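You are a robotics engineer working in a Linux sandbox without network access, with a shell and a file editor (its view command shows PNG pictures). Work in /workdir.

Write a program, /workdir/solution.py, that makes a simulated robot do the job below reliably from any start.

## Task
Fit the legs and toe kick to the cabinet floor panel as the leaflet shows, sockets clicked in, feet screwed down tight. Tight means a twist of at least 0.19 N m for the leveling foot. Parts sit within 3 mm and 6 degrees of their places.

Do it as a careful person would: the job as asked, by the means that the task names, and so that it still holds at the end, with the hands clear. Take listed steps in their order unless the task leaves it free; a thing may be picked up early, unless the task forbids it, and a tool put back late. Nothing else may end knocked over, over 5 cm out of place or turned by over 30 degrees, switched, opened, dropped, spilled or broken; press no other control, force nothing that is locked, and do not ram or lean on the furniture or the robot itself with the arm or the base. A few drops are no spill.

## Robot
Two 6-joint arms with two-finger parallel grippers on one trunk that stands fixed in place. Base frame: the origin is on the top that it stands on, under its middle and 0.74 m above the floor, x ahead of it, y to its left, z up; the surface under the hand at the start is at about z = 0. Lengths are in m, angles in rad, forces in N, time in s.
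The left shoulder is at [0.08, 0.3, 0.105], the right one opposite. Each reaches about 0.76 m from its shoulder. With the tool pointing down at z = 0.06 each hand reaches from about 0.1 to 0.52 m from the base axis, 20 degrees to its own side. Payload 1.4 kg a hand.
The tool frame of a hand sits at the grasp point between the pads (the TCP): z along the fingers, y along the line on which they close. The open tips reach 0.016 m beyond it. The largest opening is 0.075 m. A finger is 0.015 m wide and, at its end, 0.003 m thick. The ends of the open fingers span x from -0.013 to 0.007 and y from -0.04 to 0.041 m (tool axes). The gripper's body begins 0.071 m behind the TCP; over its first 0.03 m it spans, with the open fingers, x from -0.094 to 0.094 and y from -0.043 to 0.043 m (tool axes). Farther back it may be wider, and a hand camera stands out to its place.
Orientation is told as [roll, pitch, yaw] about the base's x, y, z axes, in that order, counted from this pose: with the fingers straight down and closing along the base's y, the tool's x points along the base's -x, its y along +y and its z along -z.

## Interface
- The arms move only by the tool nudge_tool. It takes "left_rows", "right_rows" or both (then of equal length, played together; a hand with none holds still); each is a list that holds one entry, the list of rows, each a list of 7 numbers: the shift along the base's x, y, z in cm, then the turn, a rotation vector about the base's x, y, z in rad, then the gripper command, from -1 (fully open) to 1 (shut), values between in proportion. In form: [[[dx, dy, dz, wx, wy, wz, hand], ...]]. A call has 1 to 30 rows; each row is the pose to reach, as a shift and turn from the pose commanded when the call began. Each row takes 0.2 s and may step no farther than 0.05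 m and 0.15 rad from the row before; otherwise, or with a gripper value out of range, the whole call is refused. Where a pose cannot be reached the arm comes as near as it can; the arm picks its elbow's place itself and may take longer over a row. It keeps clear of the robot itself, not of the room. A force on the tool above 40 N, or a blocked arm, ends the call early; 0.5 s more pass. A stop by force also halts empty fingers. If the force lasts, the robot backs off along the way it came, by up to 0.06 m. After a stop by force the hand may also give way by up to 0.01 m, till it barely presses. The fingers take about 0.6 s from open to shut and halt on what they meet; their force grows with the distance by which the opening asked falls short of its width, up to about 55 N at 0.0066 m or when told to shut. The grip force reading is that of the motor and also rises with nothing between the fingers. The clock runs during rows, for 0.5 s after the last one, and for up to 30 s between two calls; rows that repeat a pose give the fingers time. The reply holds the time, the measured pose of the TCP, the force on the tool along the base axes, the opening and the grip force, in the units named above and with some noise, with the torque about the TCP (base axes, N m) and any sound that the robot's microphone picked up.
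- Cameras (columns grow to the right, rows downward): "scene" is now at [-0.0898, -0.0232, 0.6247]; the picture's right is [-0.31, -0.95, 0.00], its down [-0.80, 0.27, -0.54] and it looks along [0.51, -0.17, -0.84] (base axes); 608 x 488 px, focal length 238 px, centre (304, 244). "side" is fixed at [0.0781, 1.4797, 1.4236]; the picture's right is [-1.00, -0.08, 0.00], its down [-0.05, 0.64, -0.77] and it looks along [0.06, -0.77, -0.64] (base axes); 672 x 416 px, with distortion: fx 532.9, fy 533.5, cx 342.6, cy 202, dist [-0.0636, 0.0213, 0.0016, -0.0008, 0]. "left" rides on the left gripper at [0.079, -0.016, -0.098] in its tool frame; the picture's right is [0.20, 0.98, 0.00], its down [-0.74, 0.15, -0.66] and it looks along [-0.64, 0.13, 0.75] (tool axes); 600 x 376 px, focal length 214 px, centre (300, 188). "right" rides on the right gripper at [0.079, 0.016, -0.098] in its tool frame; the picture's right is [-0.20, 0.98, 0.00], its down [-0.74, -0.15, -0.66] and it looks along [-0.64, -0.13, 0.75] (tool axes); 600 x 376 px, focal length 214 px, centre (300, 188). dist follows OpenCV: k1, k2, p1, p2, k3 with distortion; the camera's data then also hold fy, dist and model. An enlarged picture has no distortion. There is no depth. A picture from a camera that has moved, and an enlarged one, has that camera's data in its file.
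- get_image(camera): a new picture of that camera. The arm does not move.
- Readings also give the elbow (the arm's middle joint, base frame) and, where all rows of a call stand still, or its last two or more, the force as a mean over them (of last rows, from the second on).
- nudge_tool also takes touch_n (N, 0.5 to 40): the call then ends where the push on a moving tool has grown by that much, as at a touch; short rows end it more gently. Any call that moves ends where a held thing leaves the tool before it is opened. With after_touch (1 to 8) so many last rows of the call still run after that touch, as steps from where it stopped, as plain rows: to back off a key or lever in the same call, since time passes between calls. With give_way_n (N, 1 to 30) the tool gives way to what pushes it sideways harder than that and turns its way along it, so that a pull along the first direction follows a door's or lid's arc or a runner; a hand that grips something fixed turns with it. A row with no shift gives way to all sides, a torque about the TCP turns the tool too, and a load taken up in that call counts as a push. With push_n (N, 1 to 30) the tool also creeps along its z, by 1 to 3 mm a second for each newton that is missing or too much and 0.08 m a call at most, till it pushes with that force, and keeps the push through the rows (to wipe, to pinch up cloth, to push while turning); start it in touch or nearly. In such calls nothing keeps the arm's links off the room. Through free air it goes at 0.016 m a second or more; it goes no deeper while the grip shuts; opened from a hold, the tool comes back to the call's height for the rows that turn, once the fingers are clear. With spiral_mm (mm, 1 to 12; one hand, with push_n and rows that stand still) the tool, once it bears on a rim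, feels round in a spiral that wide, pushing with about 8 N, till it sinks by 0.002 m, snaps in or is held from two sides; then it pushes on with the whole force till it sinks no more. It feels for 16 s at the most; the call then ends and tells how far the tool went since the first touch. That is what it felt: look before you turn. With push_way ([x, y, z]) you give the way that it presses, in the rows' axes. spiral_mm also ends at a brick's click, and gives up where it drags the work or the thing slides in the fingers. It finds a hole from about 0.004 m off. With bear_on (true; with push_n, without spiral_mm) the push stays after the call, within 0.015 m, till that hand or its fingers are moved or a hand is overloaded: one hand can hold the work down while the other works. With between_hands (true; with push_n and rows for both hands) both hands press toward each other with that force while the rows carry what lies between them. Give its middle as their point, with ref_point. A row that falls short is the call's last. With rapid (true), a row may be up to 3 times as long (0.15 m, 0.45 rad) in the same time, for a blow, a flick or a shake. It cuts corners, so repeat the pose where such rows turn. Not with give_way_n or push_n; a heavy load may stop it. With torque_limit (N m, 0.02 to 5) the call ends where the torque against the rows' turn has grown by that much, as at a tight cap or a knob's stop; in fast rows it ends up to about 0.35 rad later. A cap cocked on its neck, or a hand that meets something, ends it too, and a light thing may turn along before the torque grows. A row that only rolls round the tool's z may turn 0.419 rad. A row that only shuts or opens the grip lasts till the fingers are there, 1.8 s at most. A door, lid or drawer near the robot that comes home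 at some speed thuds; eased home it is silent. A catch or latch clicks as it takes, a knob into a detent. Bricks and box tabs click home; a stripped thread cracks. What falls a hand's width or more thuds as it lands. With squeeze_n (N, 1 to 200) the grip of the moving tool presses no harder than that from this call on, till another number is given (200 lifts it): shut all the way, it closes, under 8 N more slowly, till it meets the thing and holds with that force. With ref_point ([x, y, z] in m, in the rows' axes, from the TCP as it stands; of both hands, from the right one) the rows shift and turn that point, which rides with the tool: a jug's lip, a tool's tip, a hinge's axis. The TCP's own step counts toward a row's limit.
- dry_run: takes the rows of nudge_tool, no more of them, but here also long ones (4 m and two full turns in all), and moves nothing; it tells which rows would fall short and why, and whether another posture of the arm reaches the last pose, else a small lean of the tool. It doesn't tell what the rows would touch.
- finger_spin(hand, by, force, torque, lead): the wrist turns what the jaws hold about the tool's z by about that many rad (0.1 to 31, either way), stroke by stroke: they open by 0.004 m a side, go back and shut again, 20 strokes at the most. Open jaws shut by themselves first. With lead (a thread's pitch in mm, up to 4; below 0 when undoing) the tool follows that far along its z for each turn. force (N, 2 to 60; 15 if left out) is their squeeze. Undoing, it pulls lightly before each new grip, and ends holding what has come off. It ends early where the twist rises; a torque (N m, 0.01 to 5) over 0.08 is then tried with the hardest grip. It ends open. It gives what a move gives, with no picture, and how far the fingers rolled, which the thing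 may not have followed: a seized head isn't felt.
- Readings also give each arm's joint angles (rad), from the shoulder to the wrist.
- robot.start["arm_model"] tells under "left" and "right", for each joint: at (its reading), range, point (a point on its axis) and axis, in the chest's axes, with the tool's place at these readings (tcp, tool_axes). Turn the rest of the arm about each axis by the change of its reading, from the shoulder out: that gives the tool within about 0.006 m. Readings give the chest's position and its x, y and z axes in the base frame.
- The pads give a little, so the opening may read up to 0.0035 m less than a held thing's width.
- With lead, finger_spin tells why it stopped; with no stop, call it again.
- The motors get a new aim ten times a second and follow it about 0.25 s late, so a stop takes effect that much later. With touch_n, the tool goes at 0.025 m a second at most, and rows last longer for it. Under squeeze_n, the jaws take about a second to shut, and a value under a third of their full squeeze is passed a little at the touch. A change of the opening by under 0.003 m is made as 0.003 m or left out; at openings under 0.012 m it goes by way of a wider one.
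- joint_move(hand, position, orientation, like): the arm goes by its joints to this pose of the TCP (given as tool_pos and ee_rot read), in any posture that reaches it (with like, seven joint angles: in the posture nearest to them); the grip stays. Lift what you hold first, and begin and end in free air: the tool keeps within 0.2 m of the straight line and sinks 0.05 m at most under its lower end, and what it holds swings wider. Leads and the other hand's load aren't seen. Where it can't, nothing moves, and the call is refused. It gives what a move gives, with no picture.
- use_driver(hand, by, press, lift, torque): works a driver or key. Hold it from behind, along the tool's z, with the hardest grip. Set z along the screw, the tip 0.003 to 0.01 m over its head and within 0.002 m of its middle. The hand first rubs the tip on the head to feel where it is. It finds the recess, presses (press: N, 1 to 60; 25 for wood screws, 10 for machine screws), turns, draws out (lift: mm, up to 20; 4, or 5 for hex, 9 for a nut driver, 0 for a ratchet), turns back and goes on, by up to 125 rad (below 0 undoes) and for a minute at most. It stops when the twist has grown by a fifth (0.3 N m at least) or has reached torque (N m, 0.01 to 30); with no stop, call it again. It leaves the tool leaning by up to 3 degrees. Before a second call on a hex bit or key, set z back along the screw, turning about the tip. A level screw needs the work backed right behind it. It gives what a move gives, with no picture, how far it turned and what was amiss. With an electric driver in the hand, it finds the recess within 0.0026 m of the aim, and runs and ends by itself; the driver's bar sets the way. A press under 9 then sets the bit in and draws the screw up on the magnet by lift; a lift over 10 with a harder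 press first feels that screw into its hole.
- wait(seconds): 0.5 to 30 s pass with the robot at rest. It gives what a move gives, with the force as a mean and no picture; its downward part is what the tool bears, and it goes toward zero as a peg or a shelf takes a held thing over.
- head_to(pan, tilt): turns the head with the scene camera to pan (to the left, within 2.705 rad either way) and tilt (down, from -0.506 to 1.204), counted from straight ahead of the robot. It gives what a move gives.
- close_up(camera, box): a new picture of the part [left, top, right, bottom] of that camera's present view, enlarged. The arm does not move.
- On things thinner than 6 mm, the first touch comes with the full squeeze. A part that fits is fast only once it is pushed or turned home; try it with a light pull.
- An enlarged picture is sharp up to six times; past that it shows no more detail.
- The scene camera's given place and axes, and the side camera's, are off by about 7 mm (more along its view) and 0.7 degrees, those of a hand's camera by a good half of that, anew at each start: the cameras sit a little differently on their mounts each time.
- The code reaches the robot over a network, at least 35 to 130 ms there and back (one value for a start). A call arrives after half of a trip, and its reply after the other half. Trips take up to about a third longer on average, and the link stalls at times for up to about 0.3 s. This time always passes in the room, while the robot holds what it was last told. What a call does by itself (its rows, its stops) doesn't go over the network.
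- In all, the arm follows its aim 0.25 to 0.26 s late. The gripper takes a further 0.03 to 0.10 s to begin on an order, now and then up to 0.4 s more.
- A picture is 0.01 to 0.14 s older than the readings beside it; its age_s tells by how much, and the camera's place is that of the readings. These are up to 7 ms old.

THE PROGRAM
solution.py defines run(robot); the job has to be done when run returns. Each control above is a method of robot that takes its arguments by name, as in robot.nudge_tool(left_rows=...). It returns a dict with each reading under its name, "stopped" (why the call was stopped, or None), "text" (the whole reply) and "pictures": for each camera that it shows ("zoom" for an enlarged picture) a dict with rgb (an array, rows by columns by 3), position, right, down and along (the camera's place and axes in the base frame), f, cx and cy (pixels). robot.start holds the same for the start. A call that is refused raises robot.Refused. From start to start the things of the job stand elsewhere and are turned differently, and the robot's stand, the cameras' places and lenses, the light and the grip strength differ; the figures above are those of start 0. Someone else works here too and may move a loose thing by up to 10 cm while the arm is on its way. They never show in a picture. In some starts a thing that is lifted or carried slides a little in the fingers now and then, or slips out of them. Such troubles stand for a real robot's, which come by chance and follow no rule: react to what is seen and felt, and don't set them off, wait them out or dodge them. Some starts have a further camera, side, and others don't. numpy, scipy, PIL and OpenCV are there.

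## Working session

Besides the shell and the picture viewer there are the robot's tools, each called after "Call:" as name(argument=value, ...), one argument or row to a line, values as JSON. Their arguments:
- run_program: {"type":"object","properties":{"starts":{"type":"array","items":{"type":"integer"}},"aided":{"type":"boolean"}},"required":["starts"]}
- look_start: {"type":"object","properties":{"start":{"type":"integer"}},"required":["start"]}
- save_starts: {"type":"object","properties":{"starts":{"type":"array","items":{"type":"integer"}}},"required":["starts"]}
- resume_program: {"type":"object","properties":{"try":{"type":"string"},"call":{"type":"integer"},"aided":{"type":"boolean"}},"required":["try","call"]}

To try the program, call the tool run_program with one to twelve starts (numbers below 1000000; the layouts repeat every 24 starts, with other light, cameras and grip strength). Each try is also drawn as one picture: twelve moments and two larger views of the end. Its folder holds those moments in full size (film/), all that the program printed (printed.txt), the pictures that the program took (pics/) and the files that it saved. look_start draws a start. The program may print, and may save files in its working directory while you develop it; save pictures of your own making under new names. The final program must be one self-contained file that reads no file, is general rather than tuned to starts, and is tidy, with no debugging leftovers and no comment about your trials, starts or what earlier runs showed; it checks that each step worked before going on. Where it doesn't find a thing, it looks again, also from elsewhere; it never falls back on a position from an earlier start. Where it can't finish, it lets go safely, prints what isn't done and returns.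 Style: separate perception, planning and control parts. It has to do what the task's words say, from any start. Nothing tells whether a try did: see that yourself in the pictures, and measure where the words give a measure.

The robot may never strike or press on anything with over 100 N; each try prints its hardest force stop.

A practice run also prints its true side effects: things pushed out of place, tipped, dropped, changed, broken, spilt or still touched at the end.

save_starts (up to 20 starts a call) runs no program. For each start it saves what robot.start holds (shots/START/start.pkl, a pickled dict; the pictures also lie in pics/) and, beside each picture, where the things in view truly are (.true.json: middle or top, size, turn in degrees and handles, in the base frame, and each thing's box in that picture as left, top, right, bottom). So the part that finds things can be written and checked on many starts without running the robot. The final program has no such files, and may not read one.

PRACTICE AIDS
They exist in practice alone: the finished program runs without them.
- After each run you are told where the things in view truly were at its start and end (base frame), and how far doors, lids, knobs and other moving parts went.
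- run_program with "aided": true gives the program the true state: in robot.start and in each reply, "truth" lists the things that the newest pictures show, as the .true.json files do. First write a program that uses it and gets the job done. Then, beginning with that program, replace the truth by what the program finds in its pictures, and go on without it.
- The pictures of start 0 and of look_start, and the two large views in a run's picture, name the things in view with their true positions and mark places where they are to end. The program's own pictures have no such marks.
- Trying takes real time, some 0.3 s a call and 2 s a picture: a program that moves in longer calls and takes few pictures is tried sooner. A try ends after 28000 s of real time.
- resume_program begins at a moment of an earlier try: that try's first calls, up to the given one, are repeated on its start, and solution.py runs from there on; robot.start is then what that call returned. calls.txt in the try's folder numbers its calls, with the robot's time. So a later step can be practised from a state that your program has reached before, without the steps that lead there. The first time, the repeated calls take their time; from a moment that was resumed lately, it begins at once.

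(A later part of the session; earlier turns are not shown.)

```bash
cd /workdir; cat src/40_vision.py src/50_filter.py
```

```text
# ======================================================================================
# Perception: edge models in single pictures.  Poses here are in the camera's frame.
# ======================================================================================

class Picture:
    def __init__(self, rgb, focal, centre):
        self.rgb, self.focal, self.centre = rgb, focal, np.asarray(centre, float)
        self.size = np.array(rgb.shape[1::-1])
        self.smooth = cv2.GaussianBlur(rgb.astype(np.float32), (0, 0), 0.8)
        self.light = cv2.GaussianBlur(self.smooth.mean(axis=2), (0, 0), 3) + 20
        self.noise, self.fields = None, {}
        self.fields[0] = self.thin_edges()

    @classmethod
    def of(cls, data, gains=1.0):
        return cls(data["rgb"] * np.float32(gains), data["f"], (data["cx"] - 0.5, data["cy"] - 0.5))

    def thin_edges(self):
        """Per pixel: the doubled-angle direction of the edge there, with a length that saturates at 1."""
        dx, dy = (cv2.Sobel(self.smooth, cv2.CV_32F, *order, scale=0.125) for order in ((1, 0), (0, 1)))
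        xx, yy, xy = (dx * dx).mean(axis=2), (dy * dy).mean(axis=2), (dx * dy).mean(axis=2)
        slope, doubled = np.sqrt(xx + yy), np.arctan2(2 * xy, xx - yy)
        contrast = slope / self.light
        self.noise = max(0.008, 2.2 * np.percentile(contrast, 35))
        across = np.dstack([np.cos(doubled / 2), np.sin(doubled / 2)])
        grid = np.dstack(np.meshgrid(*map(np.arange, self.size)))
        crest = (slope >= self.sample(slope, grid + across)) & (slope > self.sample(slope, grid - across))
        weight = crest * contrast ** 4 / (contrast ** 4 + self.noise ** 4)
        return np.dstack([weight * np.cos(doubled), weight * np.sin(doubled)]).astype(np.float32)

    def field(self, blur):
        if blur not in self.fields:
            self.fields[blur] = cv2.GaussianBlur(self.fields[0], (0, 0), blur) * np.float32(2.5 * blur)
        return self.fields[blur]

    @staticmethod
    def sample(image, pixels, border=cv2.BORDER_REPLICATE):
        pixels = np.clip(pixels, -1e3, 1e4).astype(np.float32)
        return cv2.remap(image, pixels[..., 0], pixels[..., 1], cv2.INTER_LINEAR, borderMode=border)

    def pixels(self, points):
        return points[..., :2] / np.maximum(points[..., 2:], 1e-3) * self.focal + self.centre

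    def rays(self, pixels):
        return np.c_[(np.asarray(pixels, float) - self.centre) / self.focal, np.ones(len(pixels))]

    def shows(self, points, border=4):
        pixels = self.pixels(points)
        return (points[..., 2] > 0.03) & np.all((pixels > border) & (pixels < self.size - 1 - border), axis=-1)

    def trace(self, frames, edges):
        """Where edge samples fall in the picture, and their directions there."""
        points = apply(frames, edges[:, :3])
        tangents = edges[:, 3:] @ np.swapaxes(frames[..., :3, :3], -1, -2)
        along = tangents[..., :2] * points[..., 2:] - points[..., :2] * tangents[..., 2:]
        return points, self.pixels(points), along / (length(along)[..., None] + 1e-12)

    def agreement(self, frames, edges, blur):
        """For each of a stack of poses and each sample: 1 on an edge that runs its way, 0 on none."""
        _, pixels, along = self.trace(frames, edges)
        field = self.sample(self.field(blur), pixels, cv2.BORDER_CONSTANT)
        a, b = along[..., 0], along[..., 1]
        return np.clip(field[..., 0] * (b * b - a * a) - field[..., 1] * 2 * a * b, -0.5, 1.0)

    def crossings(self, pixels, along, reach):
        """Signed distances to the edges that cross each sample's normal; infinite where there is none."""
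        normals = np.c_[along[:, 1], -along[:, 0]]
        steps = np.arange(-reach - 2, reach + 3)
        line = pixels[:, None] + steps[:, None] * normals[:, None]
        profile = np.mean([self.sample(self.smooth, line + k * along[:, None]) for k in range(-2, 3)], axis=0)
        slope = np.sqrt(np.mean((profile[:, 2:] - profile[:, :-2]) ** 2, axis=2)) / 2
        before, here, after = slope[:, :-2], slope[:, 1:-1], slope[:, 2:]
        least = np.maximum(0.7 * self.noise * self.sample(self.light, pixels[:, None]), 0.25 * here.max(axis=1)[:, None])
        offsets = steps[2:-2] + 0.5 * (before - after) / np.minimum(before - 2 * here + after, -1e-9)
        return normals, np.where((here >= before) & (here > after) & (here > least), offsets, np.inf)

    def blue_only(self):
        red, green, blue = np.moveaxis(self.smooth, 2, 0)
        blueness = np.clip(((blue - red) / (blue + red + 20) - 0.08) / 0.12, 0, 1) * (blue > green)
        closed = cv2.morphologyEx(blueness.astype(np.float32), cv2.MORPH_CLOSE, np.ones((7, 7)))
        return Picture(np.dstack([200 * closed] * 3).astype(np.uint8), self.focal, self.centre)

    def colours_at(self, points):
        return self.sample(self.smooth, self.pixels(points)[None])[0]

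    def orange_at(self, points):
        red, green, _ = self.colours_at(points).T
        return (red - green) / (red + green + 10)

    def straight_lines(self, shortest):
        crests = (length(self.fields[0]) > 0.6).astype(np.uint8)
        lines = cv2.HoughLinesP(crests, 1, 0.5 * DEG, shortest // 2, minLineLength=shortest, maxLineGap=3)
        lines = np.zeros((0, 2, 2)) if lines is None else lines.reshape(-1, 2, 2).astype(float)
        return lines[np.argsort(-length(lines[:, 0] - lines[:, 1]))]


class Match:
    """A fitted pose, the information that the picture gives about it, and how well the edges agree."""

    def __init__(self, frame, information, pull, quality, count, surprise):
        self.frame, self.information, self.pull = frame, information, pull
        self.quality, self.count, self.surprise = quality, count, surprise

    @property
    def merit(self):
        return self.quality - 0.002 * self.surprise


class EdgeFit:
    """Fits one shape to one picture.  Blockers are (shape, pose, margin) of what may stand in front of it."""

    def __init__(self, picture, shape, blockers=()):
        self.picture, self.shape, self.blockers = picture, shape, blockers

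    def unblocked(self, points):
        seen = self.picture.shows(points)
        for shape, frame, margin in self.blockers:
            if not seen.any():
                break
            middle = apply(frame, shape.middle)[0]
            if length(np.cross(points[seen], middle) / length(points[seen])[:, None]).min() < shape.radius + margin:
                back = inverse(frame)
                seen[seen] = ~shape.hides(back[:3, 3], apply(back, points[seen]), margin)
        return seen

    def edges(self, frame, most=260):
        edges = self.shape.edges_from(inverse(frame)[:3, 3])
        edges = edges[self.unblocked(apply(frame, edges[:, :3]))]
        return edges[np.linspace(0, len(edges) - 1, min(most, len(edges))).astype(int)]

    def quality(self, frame, blur=1.0):
        edges = self.edges(frame)
        return (self.picture.agreement(frame[None], edges, blur).mean(), len(edges)) if len(edges) else (0.0, 0)

    def gradients(self, frame, points, normals):
        """How far each sample moves along its normal, in pixels, per unit step of the pose."""
        sideways = np.c_[normals, -(normals * points[:, :2]).sum(axis=1) / points[:, 2]]
        sideways *= self.picture.focal / points[:, 2:]
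        return np.c_[sideways, np.cross(points - frame[:3, 3], sideways)]

    def search(self, guess, spread, keep=4):
        """Promising poses within the prior, by sampling it ever more finely."""
        edges = self.edges(guess, 120)
        points, _, along = self.picture.trace(guess, edges)
        gradients = self.gradients(guess, points, np.c_[along[:, 1], -along[:, 0]])
        blur = np.sqrt(np.mean(np.sum(gradients @ spread * gradients, axis=1)))
        if blur < 1.0:
            return [guess]
        random, root, width = np.random.default_rng(0), np.linalg.cholesky(spread), 1.2
        parents, count = np.zeros((1, 6)), int(np.clip(150 * blur, 400, 2500))
        while True:
            draws = parents[np.arange(count) % len(parents)]
            draws[len(parents):] += width * random.normal(size=(count - len(parents), 6))
            level = float(np.clip(np.round(0.3 * blur * width), 1, 8))
            scores = self.picture.agreement(nudged(guess, draws @ root.T), edges, level).mean(axis=1)
            parents = draws[np.argsort(0.002 * np.sum(draws ** 2, axis=1) - scores)[:count // 16]]
            width *= 0.55
            if blur * width < 0.6:
                break
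        chosen = []
        for step in parents @ root.T:
            if len(chosen) < keep and all(np.abs(gradients @ (step - other)).mean() > 1.5 for other in chosen):
                chosen.append(step)
        return [nudged(guess, step) for step in chosen]

    def refine(self, frame, guess, spread):
        prior = np.linalg.inv(spread)
        for reach in (5, 3, 2):
            edges = self.edges(frame)
            if len(edges) < 12:
                return None
            points, pixels, along = self.picture.trace(frame, edges)
            normals, offsets = self.picture.crossings(pixels, along, reach)
            gradients = self.gradients(frame, points, normals)
            noise = (0.4 ** 2 + (0.15 * MM * self.picture.focal / points[:, 2]) ** 2) * max(1.0, len(edges) / 40)
            away, step = difference(frame, guess), np.zeros(6)
            for _ in range(4):
                errors = offsets - (gradients @ step)[:, None]
                errors = errors[np.arange(len(edges)), np.abs(errors).argmin(axis=1)]
                weights = 1 / (1 + (errors / (0.45 * reach)) ** 2) ** 2 / noise
                errors = np.where(np.isfinite(errors), errors, 0)
                information, pull = (gradients.T * weights) @ gradients, gradients.T @ (weights * errors)
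                change = np.linalg.solve(information + prior, pull - prior @ (away + step))
                step += change
            frame = nudged(frame, step)
        away = difference(frame, guess)
        return Match(frame, information, pull - information @ change, *self.quality(frame), away @ prior @ away)

    def best(self, guess, spread):
        if len(self.edges(guess)) < 12:
            return None
        spread = spread + variances([0.02 * MM] * 3, [0.01 * DEG] * 3)
        matches = [self.refine(start, guess, spread) for start in [guess] + self.search(guess, spread)]
        return max(filter(None, matches), key=lambda match: match.merit, default=None)

    def best_spin(self, frame, period):
        """The turn about the pose's own axis at which the edges agree best, if it stands out."""
        turns = np.arange(-period / 2, period / 2, 3 * DEG)
        scores = np.array([self.quality(frame @ spin(turn), 1.5)[0] for turn in turns])
        return turns[scores.argmax()] if scores.max() - np.median(scores) > 0.035 else None

    def slot_spin(self, frame):
        """The turn that puts a clip's slot where the picture is orange outside the ring, if it stands out."""
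        slot = np.vstack([solid.edges()[:, :3] for solid in CLIP.shape.solids[2:]])
        slot += 0.15 * (slot.mean(axis=0) - slot)
        least = 0.68 * np.median(self.picture.orange_at(apply(frame, ring(0.0225, 0.022))))
        turns, back, scores = np.arange(-180, 180, 4) * DEG, inverse(frame), []
        for points in apply(frame @ spin(turns), slot):
            telling = self.unblocked(points) & ~CLIP.probe.hides(back[:3, 3], apply(back, 2 * points), 1 * MM)
            scores.append(np.mean(telling * np.where(self.picture.orange_at(points) > least, 1, -1)))
        best = np.argmax(scores)
        rival = np.max(scores, where=abs(wrapped(turns - turns[best])) > 50 * DEG, initial=0)
        self.scores = np.round([scores[best], rival], 2)  #DEV
        return turns[best] if scores[best] > 0.15 + rival else None


def on_plane(picture, camera, pixels, height):
    """Where the sight lines through the pixels meet a level plane; camera is its pose in the room."""
    rays = picture.rays(pixels) @ camera[:3, :3].T
    return camera[:3, 3] + rays * ((height - camera[2, 3]) / np.minimum(rays[:, 2:], -1e-3))


def scan_patches(fit, camera, rests, centres, size):
    """Poses in the room, best first, at which the shape may lie in one of its resting poses on square patches."""
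    view, found = inverse(camera), []
    offsets = np.arange(-size / 2, size / 2, 2.5 * MM)
    grid = pose(position=np.array(list(itertools.product(offsets, offsets, [0.0]))))
    for centre, rest in itertools.product(centres, rests):
        middle = shift(*centre) @ rest
        edges = fit.shape.edges_from((inverse(middle) @ camera)[:3, 3])
        edges = edges[::1 + len(edges) // 70]
        scores = fit.picture.agreement(view @ grid @ middle, edges, 1.5).mean(axis=1)
        if scores.max() > 0.25:
            found.append((scores.max(), grid[scores.argmax()] @ middle))
    return [frame for _, frame in sorted(found, key=lambda item: -item[0])]


def scan_lines(fit, camera, rails, inside):
    """Poses in the room, best first, that lay a long level edge of the shape on a straight line in the picture.

    A rail is a resting pose that puts such an edge along the y axis, with that edge's height.
    """
    view, found = inverse(camera), []
    slides = pose(position=np.outer(np.arange(-0.2, 0.2, 4 * MM), Y))
    for line, (rest, height) in itertools.product(fit.picture.straight_lines(36)[:70], rails):
        ends = on_plane(fit.picture, camera, line, height)
        run, middle = ends[1] - ends[0], ends.mean(axis=0)
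        if not inside(middle) or length(run) > 0.45:
            continue
        for sense in (-1, 1):
            rail = shift(*middle[:2]) @ spin(np.arctan2(-sense * run[0], sense * run[1]))
            edges = fit.shape.edges_from((inverse(rail @ rest) @ camera)[:3, 3])[::2]
            if len(edges):
                frames = rail @ slides @ rest
                scores = fit.picture.agreement(view @ frames, edges, 2.0).mean(axis=1)
                found.append((scores.max(), frames[scores.argmax()]))
    return [frame for _, frame in sorted(found, key=lambda item: -item[0])]


def scan_label(blue, camera):
    """Poses in the room at which the panel may lie, going by its blue label, which the lettering may cut in two."""
    count, regions = cv2.connectedComponents((blue.rgb[..., 0] > 100).astype(np.uint8))
    pieces = [on_plane(blue, camera, np.argwhere(regions == region)[:, ::-1], PANEL_TOP) for region in range(1, count)]
    pieces = [piece[:, :2] for piece in pieces if len(piece) > 40 and length(piece).max() < 0.8]
    found = []
    for pair in itertools.combinations_with_replacement(pieces, 2):
        middle, sides, angle = cv2.minAreaRect((np.vstack(pair) / MM).astype(np.float32))
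        if 130 < max(sides) < 300 and 8 < min(sides) < 50:
            across = angle * DEG + (np.pi / 2 if sides[0] > sides[1] else 0)
            found += [shift(*np.multiply(middle, MM)) @ spin(across + turn) @ shift(-0.109) for turn in (0, np.pi)]
    return found


# ======================================================================================
# Perception: one Kalman filter for the poses of all things and the errors of both arms
# ======================================================================================

STATE_SIZE = 2 * 29 + 6 * sum(kind.count for kind in KINDS)


def lever(arm):
    """How a step of a frame shows at a point that lies this far from its origin."""
    return np.block([[np.eye(3), np.cross(arm, np.eye(3))], [np.zeros((3, 3)), np.eye(3)]])


def turned(rotation):
    return np.kron(np.eye(2), rotation)


class Belief:
    """A pose, and how it changes with the filter's state."""

    def __init__(self, frame, slope=None):
        self.frame, self.slope = frame, np.zeros((6, STATE_SIZE)) if slope is None else slope

    def __matmul__(self, other):
        frame = self.frame @ other.frame
        slope = lever(frame[:3, 3] - self.frame[:3, 3]) @ self.slope + turned(self.frame[:3, :3]) @ other.slope
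        return Belief(frame, slope)

    def inverse(self):
        back = inverse(self.frame)
        return Belief(back, -turned(back[:3, :3]) @ lever(-self.frame[:3, 3]) @ self.slope)


class Unknown:
    """A pose or a vector in the filter's state."""

    def __init__(self, span):
        self.span, self.value = span, None

    def belief(self):
        return Belief(self.value, np.eye(6, STATE_SIZE, self.span.start))

    def move(self, step):
        if self.value is not None:
            self.value = nudged(self.value, step) if self.value.ndim == 2 else self.value + step


class Filter:
    def __init__(self):
        self.spread, self.unknowns = np.zeros((STATE_SIZE, STATE_SIZE)), []

    def unknown(self, value=None, spread=np.zeros((6, 6))):
        first = self.unknowns[-1].span.stop if self.unknowns else 0
        self.unknowns.append(Unknown(slice(first, first + len(spread))))
        self.reset(self.unknowns[-1], value, spread)
        return self.unknowns[-1]

    def reset(self, unknown, value, spread):
        unknown.value = value
        self.loosen(unknown, spread, keep=0.0)

    def loosen(self, unknown, spread, keep=1.0):
        self.spread[unknown.span] *= keep
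        self.spread[:, unknown.span] *= keep
        self.spread[unknown.span, unknown.span] += spread

    def save(self):
        return [unknown.value for unknown in self.unknowns], self.spread.copy()

    def restore(self, saved):
        self.spread = saved[1].copy()
        for unknown, value in zip(self.unknowns, saved[0]):
            unknown.value = value

    def spread_of(self, belief):
        return belief.slope @ self.spread @ belief.slope.T

    def correct(self, predict, match, floor):
        """Takes in a match of the pose that predict() gives; no picture tells it better than the floor."""
        soften = np.linalg.inv(np.eye(6) + match.information @ floor)
        information, pull, moved = soften @ match.information, soften @ match.pull, np.zeros(STATE_SIZE)
        for _ in range(2):
            belief = predict()
            cross = self.spread @ belief.slope.T
            gain = cross @ np.linalg.inv(np.eye(6) + information @ belief.slope @ cross)
            step = gain @ (pull - information @ (difference(belief.frame, match.frame) - belief.slope @ moved))
            for unknown in self.unknowns:
                unknown.move((step - moved)[unknown.span])
            moved = step
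        self.spread -= gain @ information @ cross.T
        self.spread = (self.spread + self.spread.T) / 2


def camera_pose(data):
    return pose(nearest_rotation(np.transpose([data["right"], data["down"], data["along"]])), data["position"])


class ArmModel:
    """Where an arm's tool and camera truly are, given the joint angles that it reads."""

    JITTER = variances([0.5 * MM] * 3, [0.12 * DEG] * 3)
    known = True

    def __init__(self, hand, start, estimate):
        self.hand, self.estimate = hand, estimate
        self.chain = Chain(start["arm_model"][hand], start["chest position"])
        self.angles, self.opening = self.chain.start, start[hand + "_width"]
        self.stand, self.colour_gains = shift(*self.chain.base), np.ones(3)
        self.read_mount = inverse(self.chain.forward(self.angles)) @ camera_pose(start["pictures"][hand])
        axes = turned(self.read_mount[:3, :3])
        self.base = estimate.unknown(self.stand, variances([7 * MM] * 3, [1.0 * DEG] * 3))
        self.bends = estimate.unknown(np.zeros(11), variances([0.8 * DEG] * 3, [2.5 * DEG] * 3,
                                                              np.array([0.06, 0.08, 0.35, 0.35, 0.35]) * DEG))
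        self.jitter = estimate.unknown(pose(), self.JITTER)
        self.mount = estimate.unknown(self.read_mount, axes @ variances(3 * MM, 3 * MM, 5.5 * MM, [0.3 * DEG] * 3) @ axes.T)

    def read(self, angles):
        """Takes a new reading.  The error that the model leaves out fades and renews as the arm moves."""
        keep = np.exp(-length(angles - self.angles) / 0.5)
        self.angles, self.jitter.value = angles, nudged(pose(), keep * difference(self.jitter.value, pose()))
        self.estimate.loosen(self.jitter, (1 - keep ** 2) * self.JITTER, keep)

    def bend(self, angles):
        return self.bends.value[:6] + np.r_[0, self.bends.value[6:]] * self.chain.weight_torques(angles)

    def frames(self, angles):
        """The true tool poses and joint places for postures as they are read."""
        tools, _, joints = self.chain.frames(angles + self.bend(angles))
        placed = self.base.value @ inverse(self.stand)
        return placed @ tools @ self.jitter.value, apply(placed, joints)

    def postures(self, tools):
        """The joint angles that are read when the tool is truly at these poses."""
        bent = self.chain.backward(self.stand @ inverse(self.base.value) @ tools @ inverse(self.jitter.value))
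        return bent - self.bend(bent - self.bends.value[:6])

    @property
    def frame(self):
        return self.frames(self.angles)[0]

    def belief(self):
        tool, axes, joints = self.chain.frames(self.angles + self.bend(self.angles))
        per_joint = np.c_[np.cross(axes, tool[:3, 3] - joints), axes].T
        arm = Belief(tool)
        arm.slope[:, self.bends.span] = np.c_[per_joint, (per_joint * self.chain.weight_torques(self.angles))[:, 1:]]
        return self.base.belief() @ Belief(inverse(self.stand)) @ arm @ self.jitter.belief()

    def camera(self):
        return self.belief() @ self.mount.belief()


class Thing:
    """One part.  Its pose is kept relative to what carries it: the room, the panel or a hand."""

    def __init__(self, kind, estimate):
        self.kind, self.estimate, self.pose = kind, estimate, estimate.unknown()
        self.last_seen, self.sightings = None, 0
        self.forget()

    def put(self, parent, frame, spread):
        """Sets the pose in the parent's frame; the spread is given in that frame's axes."""
        self.parent, self.misses, self.in_stand = parent, 0, False
        self.estimate.reset(self.pose, frame, spread)

    def forget(self):
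        if self.known and (self.sightings > 2 or self.kind is BOARD):
            self.last_seen = self.frame[:3, 3] * (1, 1, 0)
        self.put(None, None, np.zeros((6, 6)))
        self.sightings = 0
        self.fitted, self.spin_known = False, self.kind not in (SOCKET, CLIP, POST)

    def loosen(self, spread):
        self.estimate.loosen(self.pose, spread)

    def leeway(self):
        """The spread by which it may have been pushed about, or have slid in the fingers."""
        if self.held:
            pivot = lever(self.pose.value[:3, 3] - PAD)
            return pivot @ variances(4 * MM, 0.4 * MM, 4 * MM, 1.2 * DEG, 7 * DEG, 4 * DEG) @ pivot.T
        rocking = (2 * MM, 1.5 * DEG, 1.5 * DEG) if self.fitted else (0.2 * MM, 0.1 * DEG, 0.1 * DEG)
        return variances(4 * MM, 4 * MM, rocking, (1.5 if self.shape.radius > 0.1 else 6) * DEG)

    @property
    def held(self):
        return isinstance(self.parent, ArmModel)

    @property
    def known(self):
        return self.pose.value is not None and (self.parent is None or self.parent.known)

    @property
    def shape(self):
        return self.kind.shape if self.spin_known else self.kind.probe

    @property
    def frame(self):
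        return self.pose.value if self.parent is None else self.parent.frame @ self.pose.value

    def belief(self):
        return self.pose.belief() if self.parent is None else self.parent.belief() @ self.pose.belief()
```

```bash
cd /workdir; cat src/55_scene.py src/60_planning.py
```

```text
# ======================================================================================
# Perception: the scene, and what one picture tells about it
# ======================================================================================

CELL = 0.04
CELLS = np.array(list(itertools.product(np.arange(-0.1, 0.66, CELL), np.arange(-0.7, 0.71, CELL), [0.0])))
FIT_FLOOR = variances([0.15 * MM] * 3, [0.12 * DEG] * 3)


def lying(sideways, turn):
    """The spread of a pose that rests on a level surface."""
    return variances(sideways, sideways, 0.3 * MM, 0.2 * DEG, 0.2 * DEG, turn)


class Scene:
    def __init__(self, start):
        self.estimate = Filter()
        self.arms = {hand: ArmModel(hand, start, self.estimate) for hand in HANDS}
        self.things = [Thing(kind, self.estimate) for kind in KINDS for _ in range(kind.count)]
        self.panel, self.board, self.leaflet = self.things[:3]
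        self.calibrated, self.empty_stands, self.hunches, self.glimpses = False, [], [], {}
        self.viewpoints, self.refusals = ({hand: [] for hand in HANDS} for _ in range(2))
        self.random, self.whim = np.random.default_rng(0), 0.0

    def all(self, kind):
        return [thing for thing in self.things if thing.kind is kind]

    def known(self):
        return [thing for thing in self.things if thing.known]

    def missing(self):
        return [thing for thing in self.things if thing.pose.value is None]

    def loose(self, kind):
        return [thing for thing in self.all(kind) if thing.known and not thing.fitted]

    def likely_cells(self):
        """What is missing most likely lies where it was last seen, where there was a hunch, or near its fellows."""
        kinds = {thing.kind for thing in self.missing()}
        leads = [(thing.last_seen, 0.11, 10) for thing in self.missing() if thing.last_seen is not None]
        leads += [(place, 0.04, 10) for kind, place, _ in self.hunches if kind in kinds and self.is_vacant(place, kind)]
        leads += [(thing.frame[:3, 3], 0.18, 4) for kind in kinds for thing in self.loose(kind)]
        bumps = [weight * np.exp(-(length(CELLS - place) / width) ** 2) for place, width, weight in leads]
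        return 1 + np.max(bumps + [np.zeros(len(CELLS))], axis=0)

    def floor(self, point, kind):
        """The height at which a part of this kind rests there."""
        if self.panel.known and PANEL.shape.distance(apply(inverse(self.panel.frame), point))[0] < 1 * MM:
            return PANEL_TOP
        return FIXTURE_FLOOR if kind in STANDS else 0.0

    def bodies(self, but=()):
        """The shape and pose of everything on the table that is known."""
        stands = [(STANDS[thing.kind], thing.frame) for thing in self.known() if thing.in_stand] + self.empty_stands
        return [(thing.shape, thing.frame) for thing in self.known() if thing not in but] + stands

    def blockers(self, arm, camera, but=None):
        """What may stand in a hand camera's sight: shapes, their poses in the camera's frame, and margins."""
        tool, view = inverse(arm.mount.value), inverse(camera)
        fingers = [(FINGERS[side], tool @ shift(y=side * arm.opening / 2), 1.5 * MM) for side in FINGERS]
        margins = {PANEL.shape: -0.5 * MM, STANDS[POST]: -6 * MM, STANDS[BOARD]: -4 * MM}
        bodies = [(shape, view @ frame, margins.get(shape, 1 * MM)) for shape, frame in self.bodies([but])]
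        return [(PALM, tool, 2 * MM)] + fingers + bodies

    def cells_in_sight(self, arm, camera, picture):
        """For each cell of the table, how much of a part on it would show, if it is near and steeply seen."""
        near = (length(CELLS - camera[:3, 3]) < 0.5) & (length(CELLS[:, :2] - camera[:2, 3]) < 1.7 * camera[2, 3])
        points = (CELLS[near, None] + np.vstack([ring(0.025, 0.02, 4), 0.04 * Z])).reshape(-1, 3)
        share = np.zeros(len(CELLS))
        shown = EdgeFit(picture, None, self.blockers(arm, camera)).unblocked(apply(inverse(camera), points))
        share[near] = shown.reshape(-1, 5).mean(axis=1)
        return share

    def is_free(self, point, room, kind):
        """Whether there is this much room round a point, but for the stands that this kind of part may be in."""
        bodies = [(shape, frame) for shape, frame in self.bodies() if shape is not STANDS.get(kind)]
        return all(shape.distance(apply(inverse(frame), point))[0] > room for shape, frame in bodies)

    def is_vacant(self, place, kind):
        """Whether a small part can stand there, as far as is known."""
        return self.is_free(place + 0.028 * Z, 0.011, kind)


class View:
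    """One picture from a hand's camera."""

    def __init__(self, scene, hand, data):
        self.scene, self.arm = scene, scene.arms[hand]
        self.picture = Picture.of(data, self.arm.colour_gains)
        self.arm.read(self.arm.chain.backward(camera_pose(data) @ inverse(self.arm.read_mount)))

    @property
    def camera(self):
        return self.arm.frame @ self.arm.mount.value

    def fit(self, shape, thing=None, picture=None):
        return EdgeFit(picture or self.picture, shape, self.scene.blockers(self.arm, self.camera, thing))

    def predict(self, thing):
        return self.arm.camera().inverse() @ thing.belief()

    def prior(self, thing):
        belief = self.predict(thing)
        return belief.frame, self.scene.estimate.spread_of(belief)

    def accept(self, thing, match):
        """Takes a match into the filter; a distant or poor one counts for less."""
        thing.misses, thing.sightings = 0, thing.sightings + 1
        doubt = max(1, length(match.frame[:3, 3]) / 0.22) * (20 if thing.kind is LEAFLET else 1 if match.quality > 0.5 else 4)
        self.scene.estimate.correct(lambda: self.predict(thing), match, doubt ** 2 * FIT_FLOOR)

    def calibrate_mount(self):
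        """The fingers show in every picture, and so tell how the camera sits on the hand."""
        eye = self.arm.read_mount[:3, 3]

        def predict():
            return self.arm.mount.belief().inverse() @ Belief(shift(*eye))

        fit = EdgeFit(self.picture, finger_edges(self.arm.opening, eye))
        match = fit.best(predict().frame, self.scene.estimate.spread_of(predict()))
        note("mount", self.arm.hand, match and match.quality)  #DEV
        if match and match.quality > 0.45:
            self.scene.estimate.correct(predict, match, variances([0.5 * MM] * 3, [0.2 * DEG] * 3))

    def balance_colours(self):
        """The fingers are grey, and so tell the camera's colour cast."""
        colours = self.picture.colours_at(apply(inverse(self.arm.mount.value), finger_patches(self.arm.opening))) + 1
        gains = FINGER_TINT / np.median(colours / colours[:, 1:2], axis=0)
        self.arm.colour_gains *= gains / gains.mean()

    def track(self, thing, leeway=1.0):
        """Refits a known thing, which may have moved by so many times its leeway.

        Returns whether it was seen, or None if the picture can't tell.
        """
        frame, spread = self.prior(thing)
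        fit, small = self.fit(thing.shape, thing), thing.shape.radius < 0.1
        size = self.picture.focal * thing.shape.radius / length(apply(frame, thing.shape.middle)[0])
        shown = len(fit.edges(frame, most=10 ** 4))
        share = shown / max(1, len(thing.shape.edges_from(inverse(frame)[:3, 3])))
        if size < 15 or shown < 25 or share < (0.4 if small else 0.1):
            return None
        match = fit.best(frame, spread)
        seen = bool(match and match.quality > (0.36 if small else 0.5) and match.surprise < 30)
        if leeway and (not seen or match.quality < 0.6):
            slope, extra = self.predict(thing).slope[:, thing.pose.span], leeway ** 2 * thing.leeway()
            other = fit.best(frame, spread + slope @ extra @ slope.T)
            if other and other.count > 45 and other.quality > max(0.48 if small else 0.58, seen and match.quality + 0.09):
                note("   MOVED", thing.kind.name, match and round(match.quality, 2), 1e3 * difference(self.camera @ other.frame, thing.frame))  #DEV
                thing.loosen(extra)
                match, seen = other, True
        note_fit("track", self, thing, match, seen)  #DEV
        if seen:
            self.accept(thing, match)
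        elif share > (0.7 if small else 0.3) and size > 22:
            thing.misses += 1
        return seen

    def track_all(self, subject=None):
        """Refits the panel, the small parts and the subject, from near to far.  Other fitted parts stay put."""
        eye = self.camera[:3, 3]
        things = [thing for thing in self.scene.known() if thing is subject or thing.kind not in (LEAFLET, BOARD)]
        things.sort(key=lambda thing: (thing.kind is not PANEL, length(thing.frame[:3, 3] - eye)))
        return {thing: self.track(thing, leeway=float(thing is subject or not thing.fitted)) for thing in things}

    def find_spin(self, thing):
        """Finds how a part is turned about its own axis, once its place is known."""
        frame, fit = self.predict(thing).frame, self.fit(thing.kind.shape, thing)
        turn = fit.slot_spin(frame) if thing.kind is CLIP else fit.best_spin(frame, thing.kind.period)
        note("spin", thing.kind.name, turn and round(turn / DEG), getattr(fit, "scores", ""))  #DEV
        if turn is not None and (abs(turn) > 7 * DEG or not thing.spin_known):
            thing.pose.value, thing.spin_known = thing.pose.value @ spin(turn), True
            axis = np.r_[0, 0, 0, thing.pose.value[:3, 2]]
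            thing.loosen(np.outer(axis, axis) * (5 * DEG) ** 2)
            self.track(thing)

    def try_pose(self, thing, frame, spread):
        thing.put(None, frame, spread)
        match = self.fit(thing.shape, thing).best(*self.prior(thing))
        thing.put(None, None, 0 * spread)
        return match

    def adopt(self, thing, frame, spread, match):
        thing.put(None, frame, spread)
        thing.in_stand = thing.kind in STANDS and abs(frame[2, 3] - FIXTURE_FLOOR) < 2 * MM
        self.accept(thing, match)
        note_fit("FOUND", self, thing, match, True)  #DEV

    def find_panel(self):
        panel, blue, spread = self.scene.panel, self.picture.blue_only(), lying(0.02, 6 * DEG)
        tries = []
        for frame in scan_label(blue, self.camera):
            panel.put(None, frame, spread)
            guess, prior = self.prior(panel)
            rough = self.fit(PANEL.probe, panel, blue).best(guess, prior)
            if rough and rough.quality > 0.3:
                narrowed = np.linalg.inv(np.linalg.inv(prior) + 0.05 * rough.information)
                match = self.fit(PANEL.shape, panel).best(rough.frame, narrowed)
                tries += [(match, frame)] if match else []
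                note_fit("try", self, panel, match, None)  #DEV
            panel.put(None, None, 0 * spread)
        match, frame = max(tries, key=lambda item: item[0].quality, default=(None, None))
        if match and match.quality > 0.55 and match.count > 150:
            self.adopt(panel, frame, spread, match)

    def is_paper(self, match):
        """Whether a mostly colourless sheet shows where the leaflet was matched."""
        across, up = np.meshgrid(np.linspace(-0.19, 0.19, 14), np.linspace(0.06, 0.9, 10))
        points = apply(match.frame, np.outer(across, Y) + np.outer(up, SHEET_RISE))
        points = points[self.fit(LEAFLET.shape).unblocked(points)]
        if len(points) < 20:
            return False
        colours = self.picture.colours_at(points)
        return np.mean(np.ptp(colours, axis=1) < 0.3 * (colours.max(axis=1) + 10)) > 0.65

    def bears_out(self, kind, match, within):
        """Notes a match as a hunch, and returns whether a picture from elsewhere gave the same one."""
        place, eye = (self.camera @ match.frame)[:3, 3], self.camera[:3, 3]
        self.scene.hunches.append((kind, place, eye))
        return any(kind is sort and length(place - there) < within and length(eye - seen_from) > 0.05
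                   for sort, there, seen_from in self.scene.hunches)

    def find_long(self, thing, rails, least_count, least_quality):
        """Looks for a big thing along the picture's straight lines.

        Unless one of its ends shows, that is only a glimpse.  Other edges may mimic it, so it is mostly seen twice.
        """
        def inside(point):
            return 0 < point[0] < 0.7 and abs(point[1]) < 0.7 and self.scene.is_free(point, 0.01, thing.kind)

        def plausible(frame):
            faces_robot = thing.kind is BOARD or frame[:2, 0] @ frame[:2, 3] > 0.6 * length(frame[:2, 3])
            spine = thing.shape.middle * (1, 0, 0.2) + np.outer(np.linspace(-0.17, 0.17, 7), Y)
            return faces_robot and all(self.scene.is_free(point, 0.005, thing.kind) for point in apply(frame, spine))

        def convinces(match):
            good = match and match.count >= least_count and match.quality > least_quality
            return good and length(match.frame[:3, 3]) < 0.5 and (thing.kind is BOARD or self.is_paper(match))

        fit, tries = self.fit(thing.shape), []
        for frame in itertools.islice(filter(plausible, scan_lines(fit, self.camera, rails, inside)[:40]), 6):
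            spread = variances(0.015, 0.015, 0.5 * MM, 0.3 * DEG, 0.3 * DEG, 2.5 * DEG)
            spread[3:, 3:] += np.outer(frame[:3, 1], frame[:3, 1]) * (0.1 * lean(frame)) ** 2
            match = self.try_pose(thing, frame, spread)
            note_fit("try", self, thing, match, None, frame)  #DEV
            if convinces(match):
                self.scene.glimpses[thing] = self.camera @ match.frame
                edges = fit.edges(match.frame)
                ends = edges[abs(edges[:, 4]) < 0.5]
                if len(ends) >= 12 and self.picture.agreement(match.frame[None], ends, 1.0).mean() > 0.55:
                    tries.append((match, frame, spread))
        match, frame, spread = max(tries, key=lambda item: item[0].quality, default=(None, None, None))
        clear = match and thing.kind is BOARD and match.quality > 0.75 and length(match.frame[:3, 3]) < 0.45
        if match and self.bears_out(thing.kind, match, 0.025) or clear:
            self.adopt(thing, frame, spread, match)

    def colour_fits(self, kind, frame):
        """Clips are orange, feet are grey, and sockets and posts are black."""
        radius, height = {SOCKET: (0.018, SOCKET_HEIGHT), CLIP: (0.0225, 0.022), POST: (0.012, POST_SHOULDER),
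                          FOOT: (0.015, FOOT_HEIGHT)}[kind]
        red, green, blue = colour = np.median(self.picture.colours_at(apply(frame, ring(radius, height, 16))), axis=0)
        around = np.median(self.picture.colours_at(apply(frame, ring(0.05, 0, 24))), axis=0)
        orange, darkness = (red - green) / (red + green + 10), colour.mean() / (around.mean() + 1)
        self.colour = np.round([orange, darkness, (red - blue) / (red + blue + 10)], 2)  #DEV
        return orange > 0.17 if kind is CLIP else orange < 0.17 and (darkness > 0.55 if kind is FOOT else darkness < 1.5)

    def find_small(self, cells):
        spread, tries = lying(6 * MM, 0.5 * DEG), []
        for kind in (SOCKET, CLIP, POST, FOOT):
            blank = next((thing for thing in self.scene.missing() if thing.kind is kind), None)
            if blank is None:
                continue
            centres = [cell + self.scene.floor(cell, kind) * Z for cell in cells]
            frames = scan_patches(self.fit(kind.probe), self.camera, [pose()], centres, CELL)
            frames = [shift(*frame[:2, 3], self.scene.floor(frame[:3, 3] * (1, 1, 0), kind)) for frame in frames]
            frames = [frame for frame in frames if self.scene.is_vacant(frame[:3, 3], kind)]
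            for frame in apart(frames, 0.012)[:8]:
                match = self.try_pose(blank, frame, spread)
                if match and match.count > 44 and match.quality > 0.43 and self.colour_fits(kind, match.frame):
                    tries.append((match, frame, kind))
                note_fit("try", self, blank, match, getattr(self, "colour", None), frame)  #DEV
        for match, frame, kind in sorted(tries, key=lambda item: -item[0].quality):
            blank = next((thing for thing in self.scene.missing() if thing.kind is kind), None)
            if blank is None or not self.scene.is_vacant((self.camera @ match.frame)[:3, 3], kind):
                continue
            clear = match.quality > 0.53 and match.count > 50 and length(match.frame[:3, 3]) < 0.43
            if self.bears_out(kind, match, 8 * MM) or clear:
                self.adopt(blank, frame, spread, match)
                if kind is CLIP:
                    self.find_spin(blank)

    def find_missing(self):
        """Looks for all that is not known yet, and returns which cells were searched."""
        scene = self.scene
        if not scene.panel.known:
            self.find_panel()
        in_sight = scene.cells_in_sight(self.arm, self.camera, self.picture)
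        if not scene.calibrated:
            return in_sight > 0.9
        if not scene.board.known:
            tilts = [0.0] if scene.board.last_seen is None else [0.0, BOARD_PLAY, -BOARD_PLAY]
            self.find_long(scene.board, [board_rail(tilt) for tilt in tilts], 130, 0.62)
        if scene.panel.known and not scene.leaflet.known:
            self.find_long(scene.leaflet, [(pose(), 0.002)], 70, 0.68)
        self.find_small(CELLS[in_sight > 0.3])
        return scene.cells_in_sight(self.arm, self.camera, self.picture) > 0.9


def board_rail(tilt):
    """The board in its stands, tipped so far and with an upper edge over the y axis; and that edge's height."""
    rest = pose(rot(tilt * Y), (FIXTURE_FLOOR + abs(np.sin(tilt)) * BOARD_THICKNESS / 2) * Z)
    edge = apply(rest, BOARD_HEIGHT * Z - BOARD_THICKNESS / 2 * X)[0]
    return shift(-edge[0]) @ rest, edge[2]


def apart(frames, distance):
    kept = []
    for frame in frames:
        if all(length(frame[:3, 3] - other[:3, 3]) > distance for other in kept):
            kept.append(frame)
    return kept


# ======================================================================================
# Planning: free space, paths and viewpoints
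# ======================================================================================

FAR = 0.05
TRAVEL_MARGIN = 0.018
SLIDE = 0.018  # how far a load may slide down in the fingers unnoticed
JOINT_WEIGHTS = np.array([1.0, 1.0, 1.0, 0.5, 0.5, 0.3])
WRIST = 9


def remoteness(postures, others):
    """How far each posture is from the nearest of the others."""
    return np.min(length((postures[:, None] - np.reshape(others, (-1, 6))) * JOINT_WEIGHTS), axis=1, initial=np.inf)


def link_spheres(joints):
    """Spheres along the upper arm, the forearm and, from the index WRIST on, the wrist."""
    spans = [(1, 2, (0.15, 0.4, 0.7, 1.0), 0.04), (2, 3, (0.2, 0.4, 0.6, 0.8, 1.0), 0.04), (3, 4, (0.5, 1.0), 0.04)]
    centres = [(1 - t) * joints[..., a, :] + t * joints[..., b, :] for a, b, ts, _ in spans for t in ts]
    return np.stack(centres, axis=-2), np.array([radius for _, _, ts, radius in spans for _ in ts])


def arm_spheres(arm, postures, on_tool):
    tools, joints = arm.frames(postures)
    centres, radii = link_spheres(joints)
    return np.concatenate([centres, apply(tools, on_tool[:, :3])], axis=-2), np.r_[radii, on_tool[:, 3]]


class Space:
    """The room that one arm has, with its fingers this far apart and perhaps with a load in them."""

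    def __init__(self, scene, hand, opening, load=None, but=(), extra=(), alone=False, slide=0.0):
        self.arm, self.on_tool, self.refusals = scene.arms[hand], hand_spheres(opening), scene.refusals[hand]
        if load:
            skin = load.shape.skin()
            skin = apply(load.pose.value, np.vstack([skin, skin[skin[:, 2] < 0.015] - slide * Z]))
            self.on_tool = np.vstack([self.on_tool, np.c_[skin, np.zeros(len(skin))]])
        self.bodies = [(shape, pose()) for shape in (TABLE, SURROUNDINGS, MAST)] + list(extra)
        self.bodies += scene.bodies(but=[load, *but])
        self.bases = [arm.base.value for arm in scene.arms.values()]
        other = next(arm for arm in scene.arms.values() if arm is not self.arm)
        self.other = None if alone else arm_spheres(other, other.angles, hand_spheres(other.opening)[-24:])

    def clearances(self, postures):
        """For each posture, the gap to each body, counted up to FAR."""
        centres, radii = arm_spheres(self.arm, postures, self.on_tool)
        gaps = [self.gap(shape, frame, centres[:, 1:], radii[1:]) for shape, frame in self.bodies]
        gaps.append(self.own_gap(centres, radii))
        if self.other:
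            gaps.append(self.sphere_gap(centres, radii, self.other[0][None], self.other[1] + 0.01))
        return np.minimum(np.transpose(gaps), FAR)

    def own_gap(self, centres, radii):
        """The gap from the hand to the arms' bases and to its upper arm."""
        gaps = [self.gap(ARM_BASE, frame, centres[:, WRIST:], radii[WRIST:]) for frame in self.bases]
        return np.min(gaps + [self.sphere_gap(centres[:, WRIST + 2:], radii[WRIST + 2:], centres[:, :3], radii[:3])], axis=0)

    @staticmethod
    def gap(shape, frame, centres, radii):
        near = length(centres - apply(frame, shape.middle)) < shape.radius + radii + FAR
        gaps = np.full(near.shape, FAR + radii.max())
        if near.any():
            gaps[near] = shape.distance(apply(inverse(frame), centres[near]))
        return (gaps - radii).min(axis=1)

    @staticmethod
    def sphere_gap(centres, radii, others, other_radii):
        gaps = [(length(centres - others[:, k:k + 1]) - radii).min(axis=1) - radius for k, radius in enumerate(other_radii)]
        return np.min(gaps, axis=0)

    def path(self, goal, random):
        """Postures that lead from the present one to the goal, by straight moves of the joints."""
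        ends = np.array([self.arm.angles, goal])
        end_gaps, end_tools = self.clearances(ends), self.arm.frames(ends)[0]

        def free(postures, margin):
            away = length(self.arm.frames(postures)[0][:, None, :3, 3] - end_tools[:, :3, 3])
            needed = np.minimum(margin, (end_gaps - 1.5 * MM + 0.15 * away[..., None]).min(axis=1))
            return np.all(self.clearances(postures) >= needed, axis=1)

        def free_between(a, b, margin):
            return free(np.linspace(a, b, 3 + int(length((b - a) * JOINT_WEIGHTS) / 0.03)), margin).all()

        if free_between(*ends, TRAVEL_MARGIN):
            return [goal]
        for margin, count in ((TRAVEL_MARGIN, 400), (TRAVEL_MARGIN, 1500), (0.6 * TRAVEL_MARGIN, 3000)):
            nodes = self.detours(ends, count, random)
            nodes = np.vstack([ends, nodes[free(nodes, margin + 3 * MM)][:250]])
            route = shortest_route(nodes, lambda a, b: free_between(a, b, margin))
            if route:
                return route
        raise Setback("no free path")

    def detours(self, ends, count, random):
        """Reachable postures scattered round the straight way, mostly above it."""
        between = ends[0] + np.clip(random.uniform(-0.2, 1.2, (count, 1)), 0, 1) * (ends[1] - ends[0])
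        tools = self.arm.frames(between)[0]
        scatter = random.normal(size=(count, 6)) * (0.07, 0.07, 0.05, 0.2, 0.2, 0.5) + (0, 0, 0.05, 0, 0, 0)
        scatter *= random.uniform(0.3, 1.3, (count, 1))
        postures = self.arm.postures(pose(rot(scatter[:, 3:]) @ tools[:, :3, :3], tools[:, :3, 3] + scatter[:, :3]))
        return postures[(self.arm.chain.slack(postures) > 0.08) & (remoteness(postures, self.refusals) > 0.2)]


def shortest_route(nodes, is_free):
    """A chain of short links from the first node to the second, with its corners cut where they can be.

    Only the links that it would use are tested; nodes whose links turn out blocked are shunned ever more.
    """
    costs = length((nodes[:, None] - nodes) * JOINT_WEIGHTS) ** 2.5 + 0.02
    link_is_free = functools.cache(lambda a, b: is_free(nodes[a], nodes[b]))
    for _ in range(400):
        before = dijkstra(costs, indices=0, return_predecessors=True)[1]
        if before[1] < 0:
            break
        route = [1]
        while route[0]:
            route.insert(0, before[route[0]])
        blocked = [link for link in zip(route, route[1:]) if not link_is_free(*link)]
        for link in blocked:
            costs[link] = costs[link[::-1]] = np.inf
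            costs[:, link] *= 1.3
        if not blocked:
            kept = [0]
            while kept[-1] != 1:
                kept.append(next(node for node in route[::-1] if link_is_free(kept[-1], node)))
            return list(nodes[kept[1:]])
    return None


def tool_over(arm, bearing, reach, height, tilt=0.0, roll=0.0):
    """Tool poses in polar terms about the arm's base; the tilt leans the fingers outward."""
    place = pose(rot(-np.multiply.outer(tilt, Y)), np.multiply.outer(reach, X) + np.multiply.outer(height, Z))
    return arm.stand @ spin(bearing) @ place @ spin(roll) @ pose(TOOL_DOWN)


def viewpoints(scene, hand):
    """Free postures high over the table, drawn at random, and the camera's poses there."""
    arm = scene.arms[hand]
    draws = scene.random.uniform((-1.9, 0.12, 0.15, -0.1, -1.7), (1.9, 0.33, 0.26, 0.7, 1.7), (900, 5))
    postures = arm.postures(tool_over(arm, *draws.T))
    postures = postures[(arm.chain.slack(postures) > 0.1) & (remoteness(postures, scene.refusals[hand]) > 0.2)]
    space = Space(scene, hand, MAX_OPENING, extra=[(UNSEEN, pose())], alone=True)
    postures = postures[space.clearances(postures).min(axis=1) > TRAVEL_MARGIN]
    return postures, arm.frames(postures)[0] @ arm.mount.value


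def in_plain_view(picture, points):
    """Which of these points, in the camera's frame, lie well inside the picture and away from the fingers."""
    columns, rows = np.moveaxis(picture.pixels(points) / picture.size, -1, 0)
    return picture.shows(points, 25) & ((rows < 0.42) | (abs(columns - 0.5) > 0.3) & (rows < 0.7))


def viewpoints_on_cells(scene, hand, picture, wanted):
    """Postures from which the hand's camera shows much of the wanted cells, each with its worth."""
    arm, (postures, cameras) = scene.arms[hand], viewpoints(scene, hand)
    points = apply(inverse(cameras), CELLS + 0.025 * Z)
    steep = length(CELLS[:, :2] - cameras[:, None, :2, 3]) < 1.5 * cameras[:, None, 2, 3]
    sharp = np.clip((0.5 - length(points)) / 0.12, 0, 1)
    effort = (1 + 0.15 * remoteness(postures, arm.angles)) / np.clip(remoteness(postures, scene.viewpoints[hand]), 0.1, 0.6)
    likely = np.argsort(-((in_plain_view(picture, points) * steep * sharp) @ wanted) / effort)[:12]
    return [((scene.cells_in_sight(arm, cameras[k], picture) > 0.9) * sharp[k] @ wanted / effort[k], hand, postures[k])
            for k in likely]


def viewpoints_on_end(scene, hand, picture, end):
    """Postures from which the hand's camera shows this end of the board from the side, each with its worth."""
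    arm, (postures, cameras) = scene.arms[hand], viewpoints(scene, hand)
    upright = apply(end, np.linspace(BOARD_END.high, BOARD_END.high * (1, 1, 0.2), 8))
    points, sights = apply(inverse(cameras), upright), upright.mean(axis=0) - cameras[:, :3, 3]
    worths = in_plain_view(picture, points).all(axis=1) * np.sqrt(abs(sights @ end[:3, 0])) / length(sights) ** 2
    worths *= length(np.cross(sights, end[:3, 1])) / length(sights) / (1 + 0.1 * remoteness(postures, arm.angles))
    fits = {k: EdgeFit(picture, None, scene.blockers(arm, cameras[k], scene.board)) for k in np.argsort(-worths)[:12]}
    return [(worths[k] * fit.unblocked(points[k]).mean() ** 2, hand, postures[k]) for k, fit in fits.items() if worths[k]]
```

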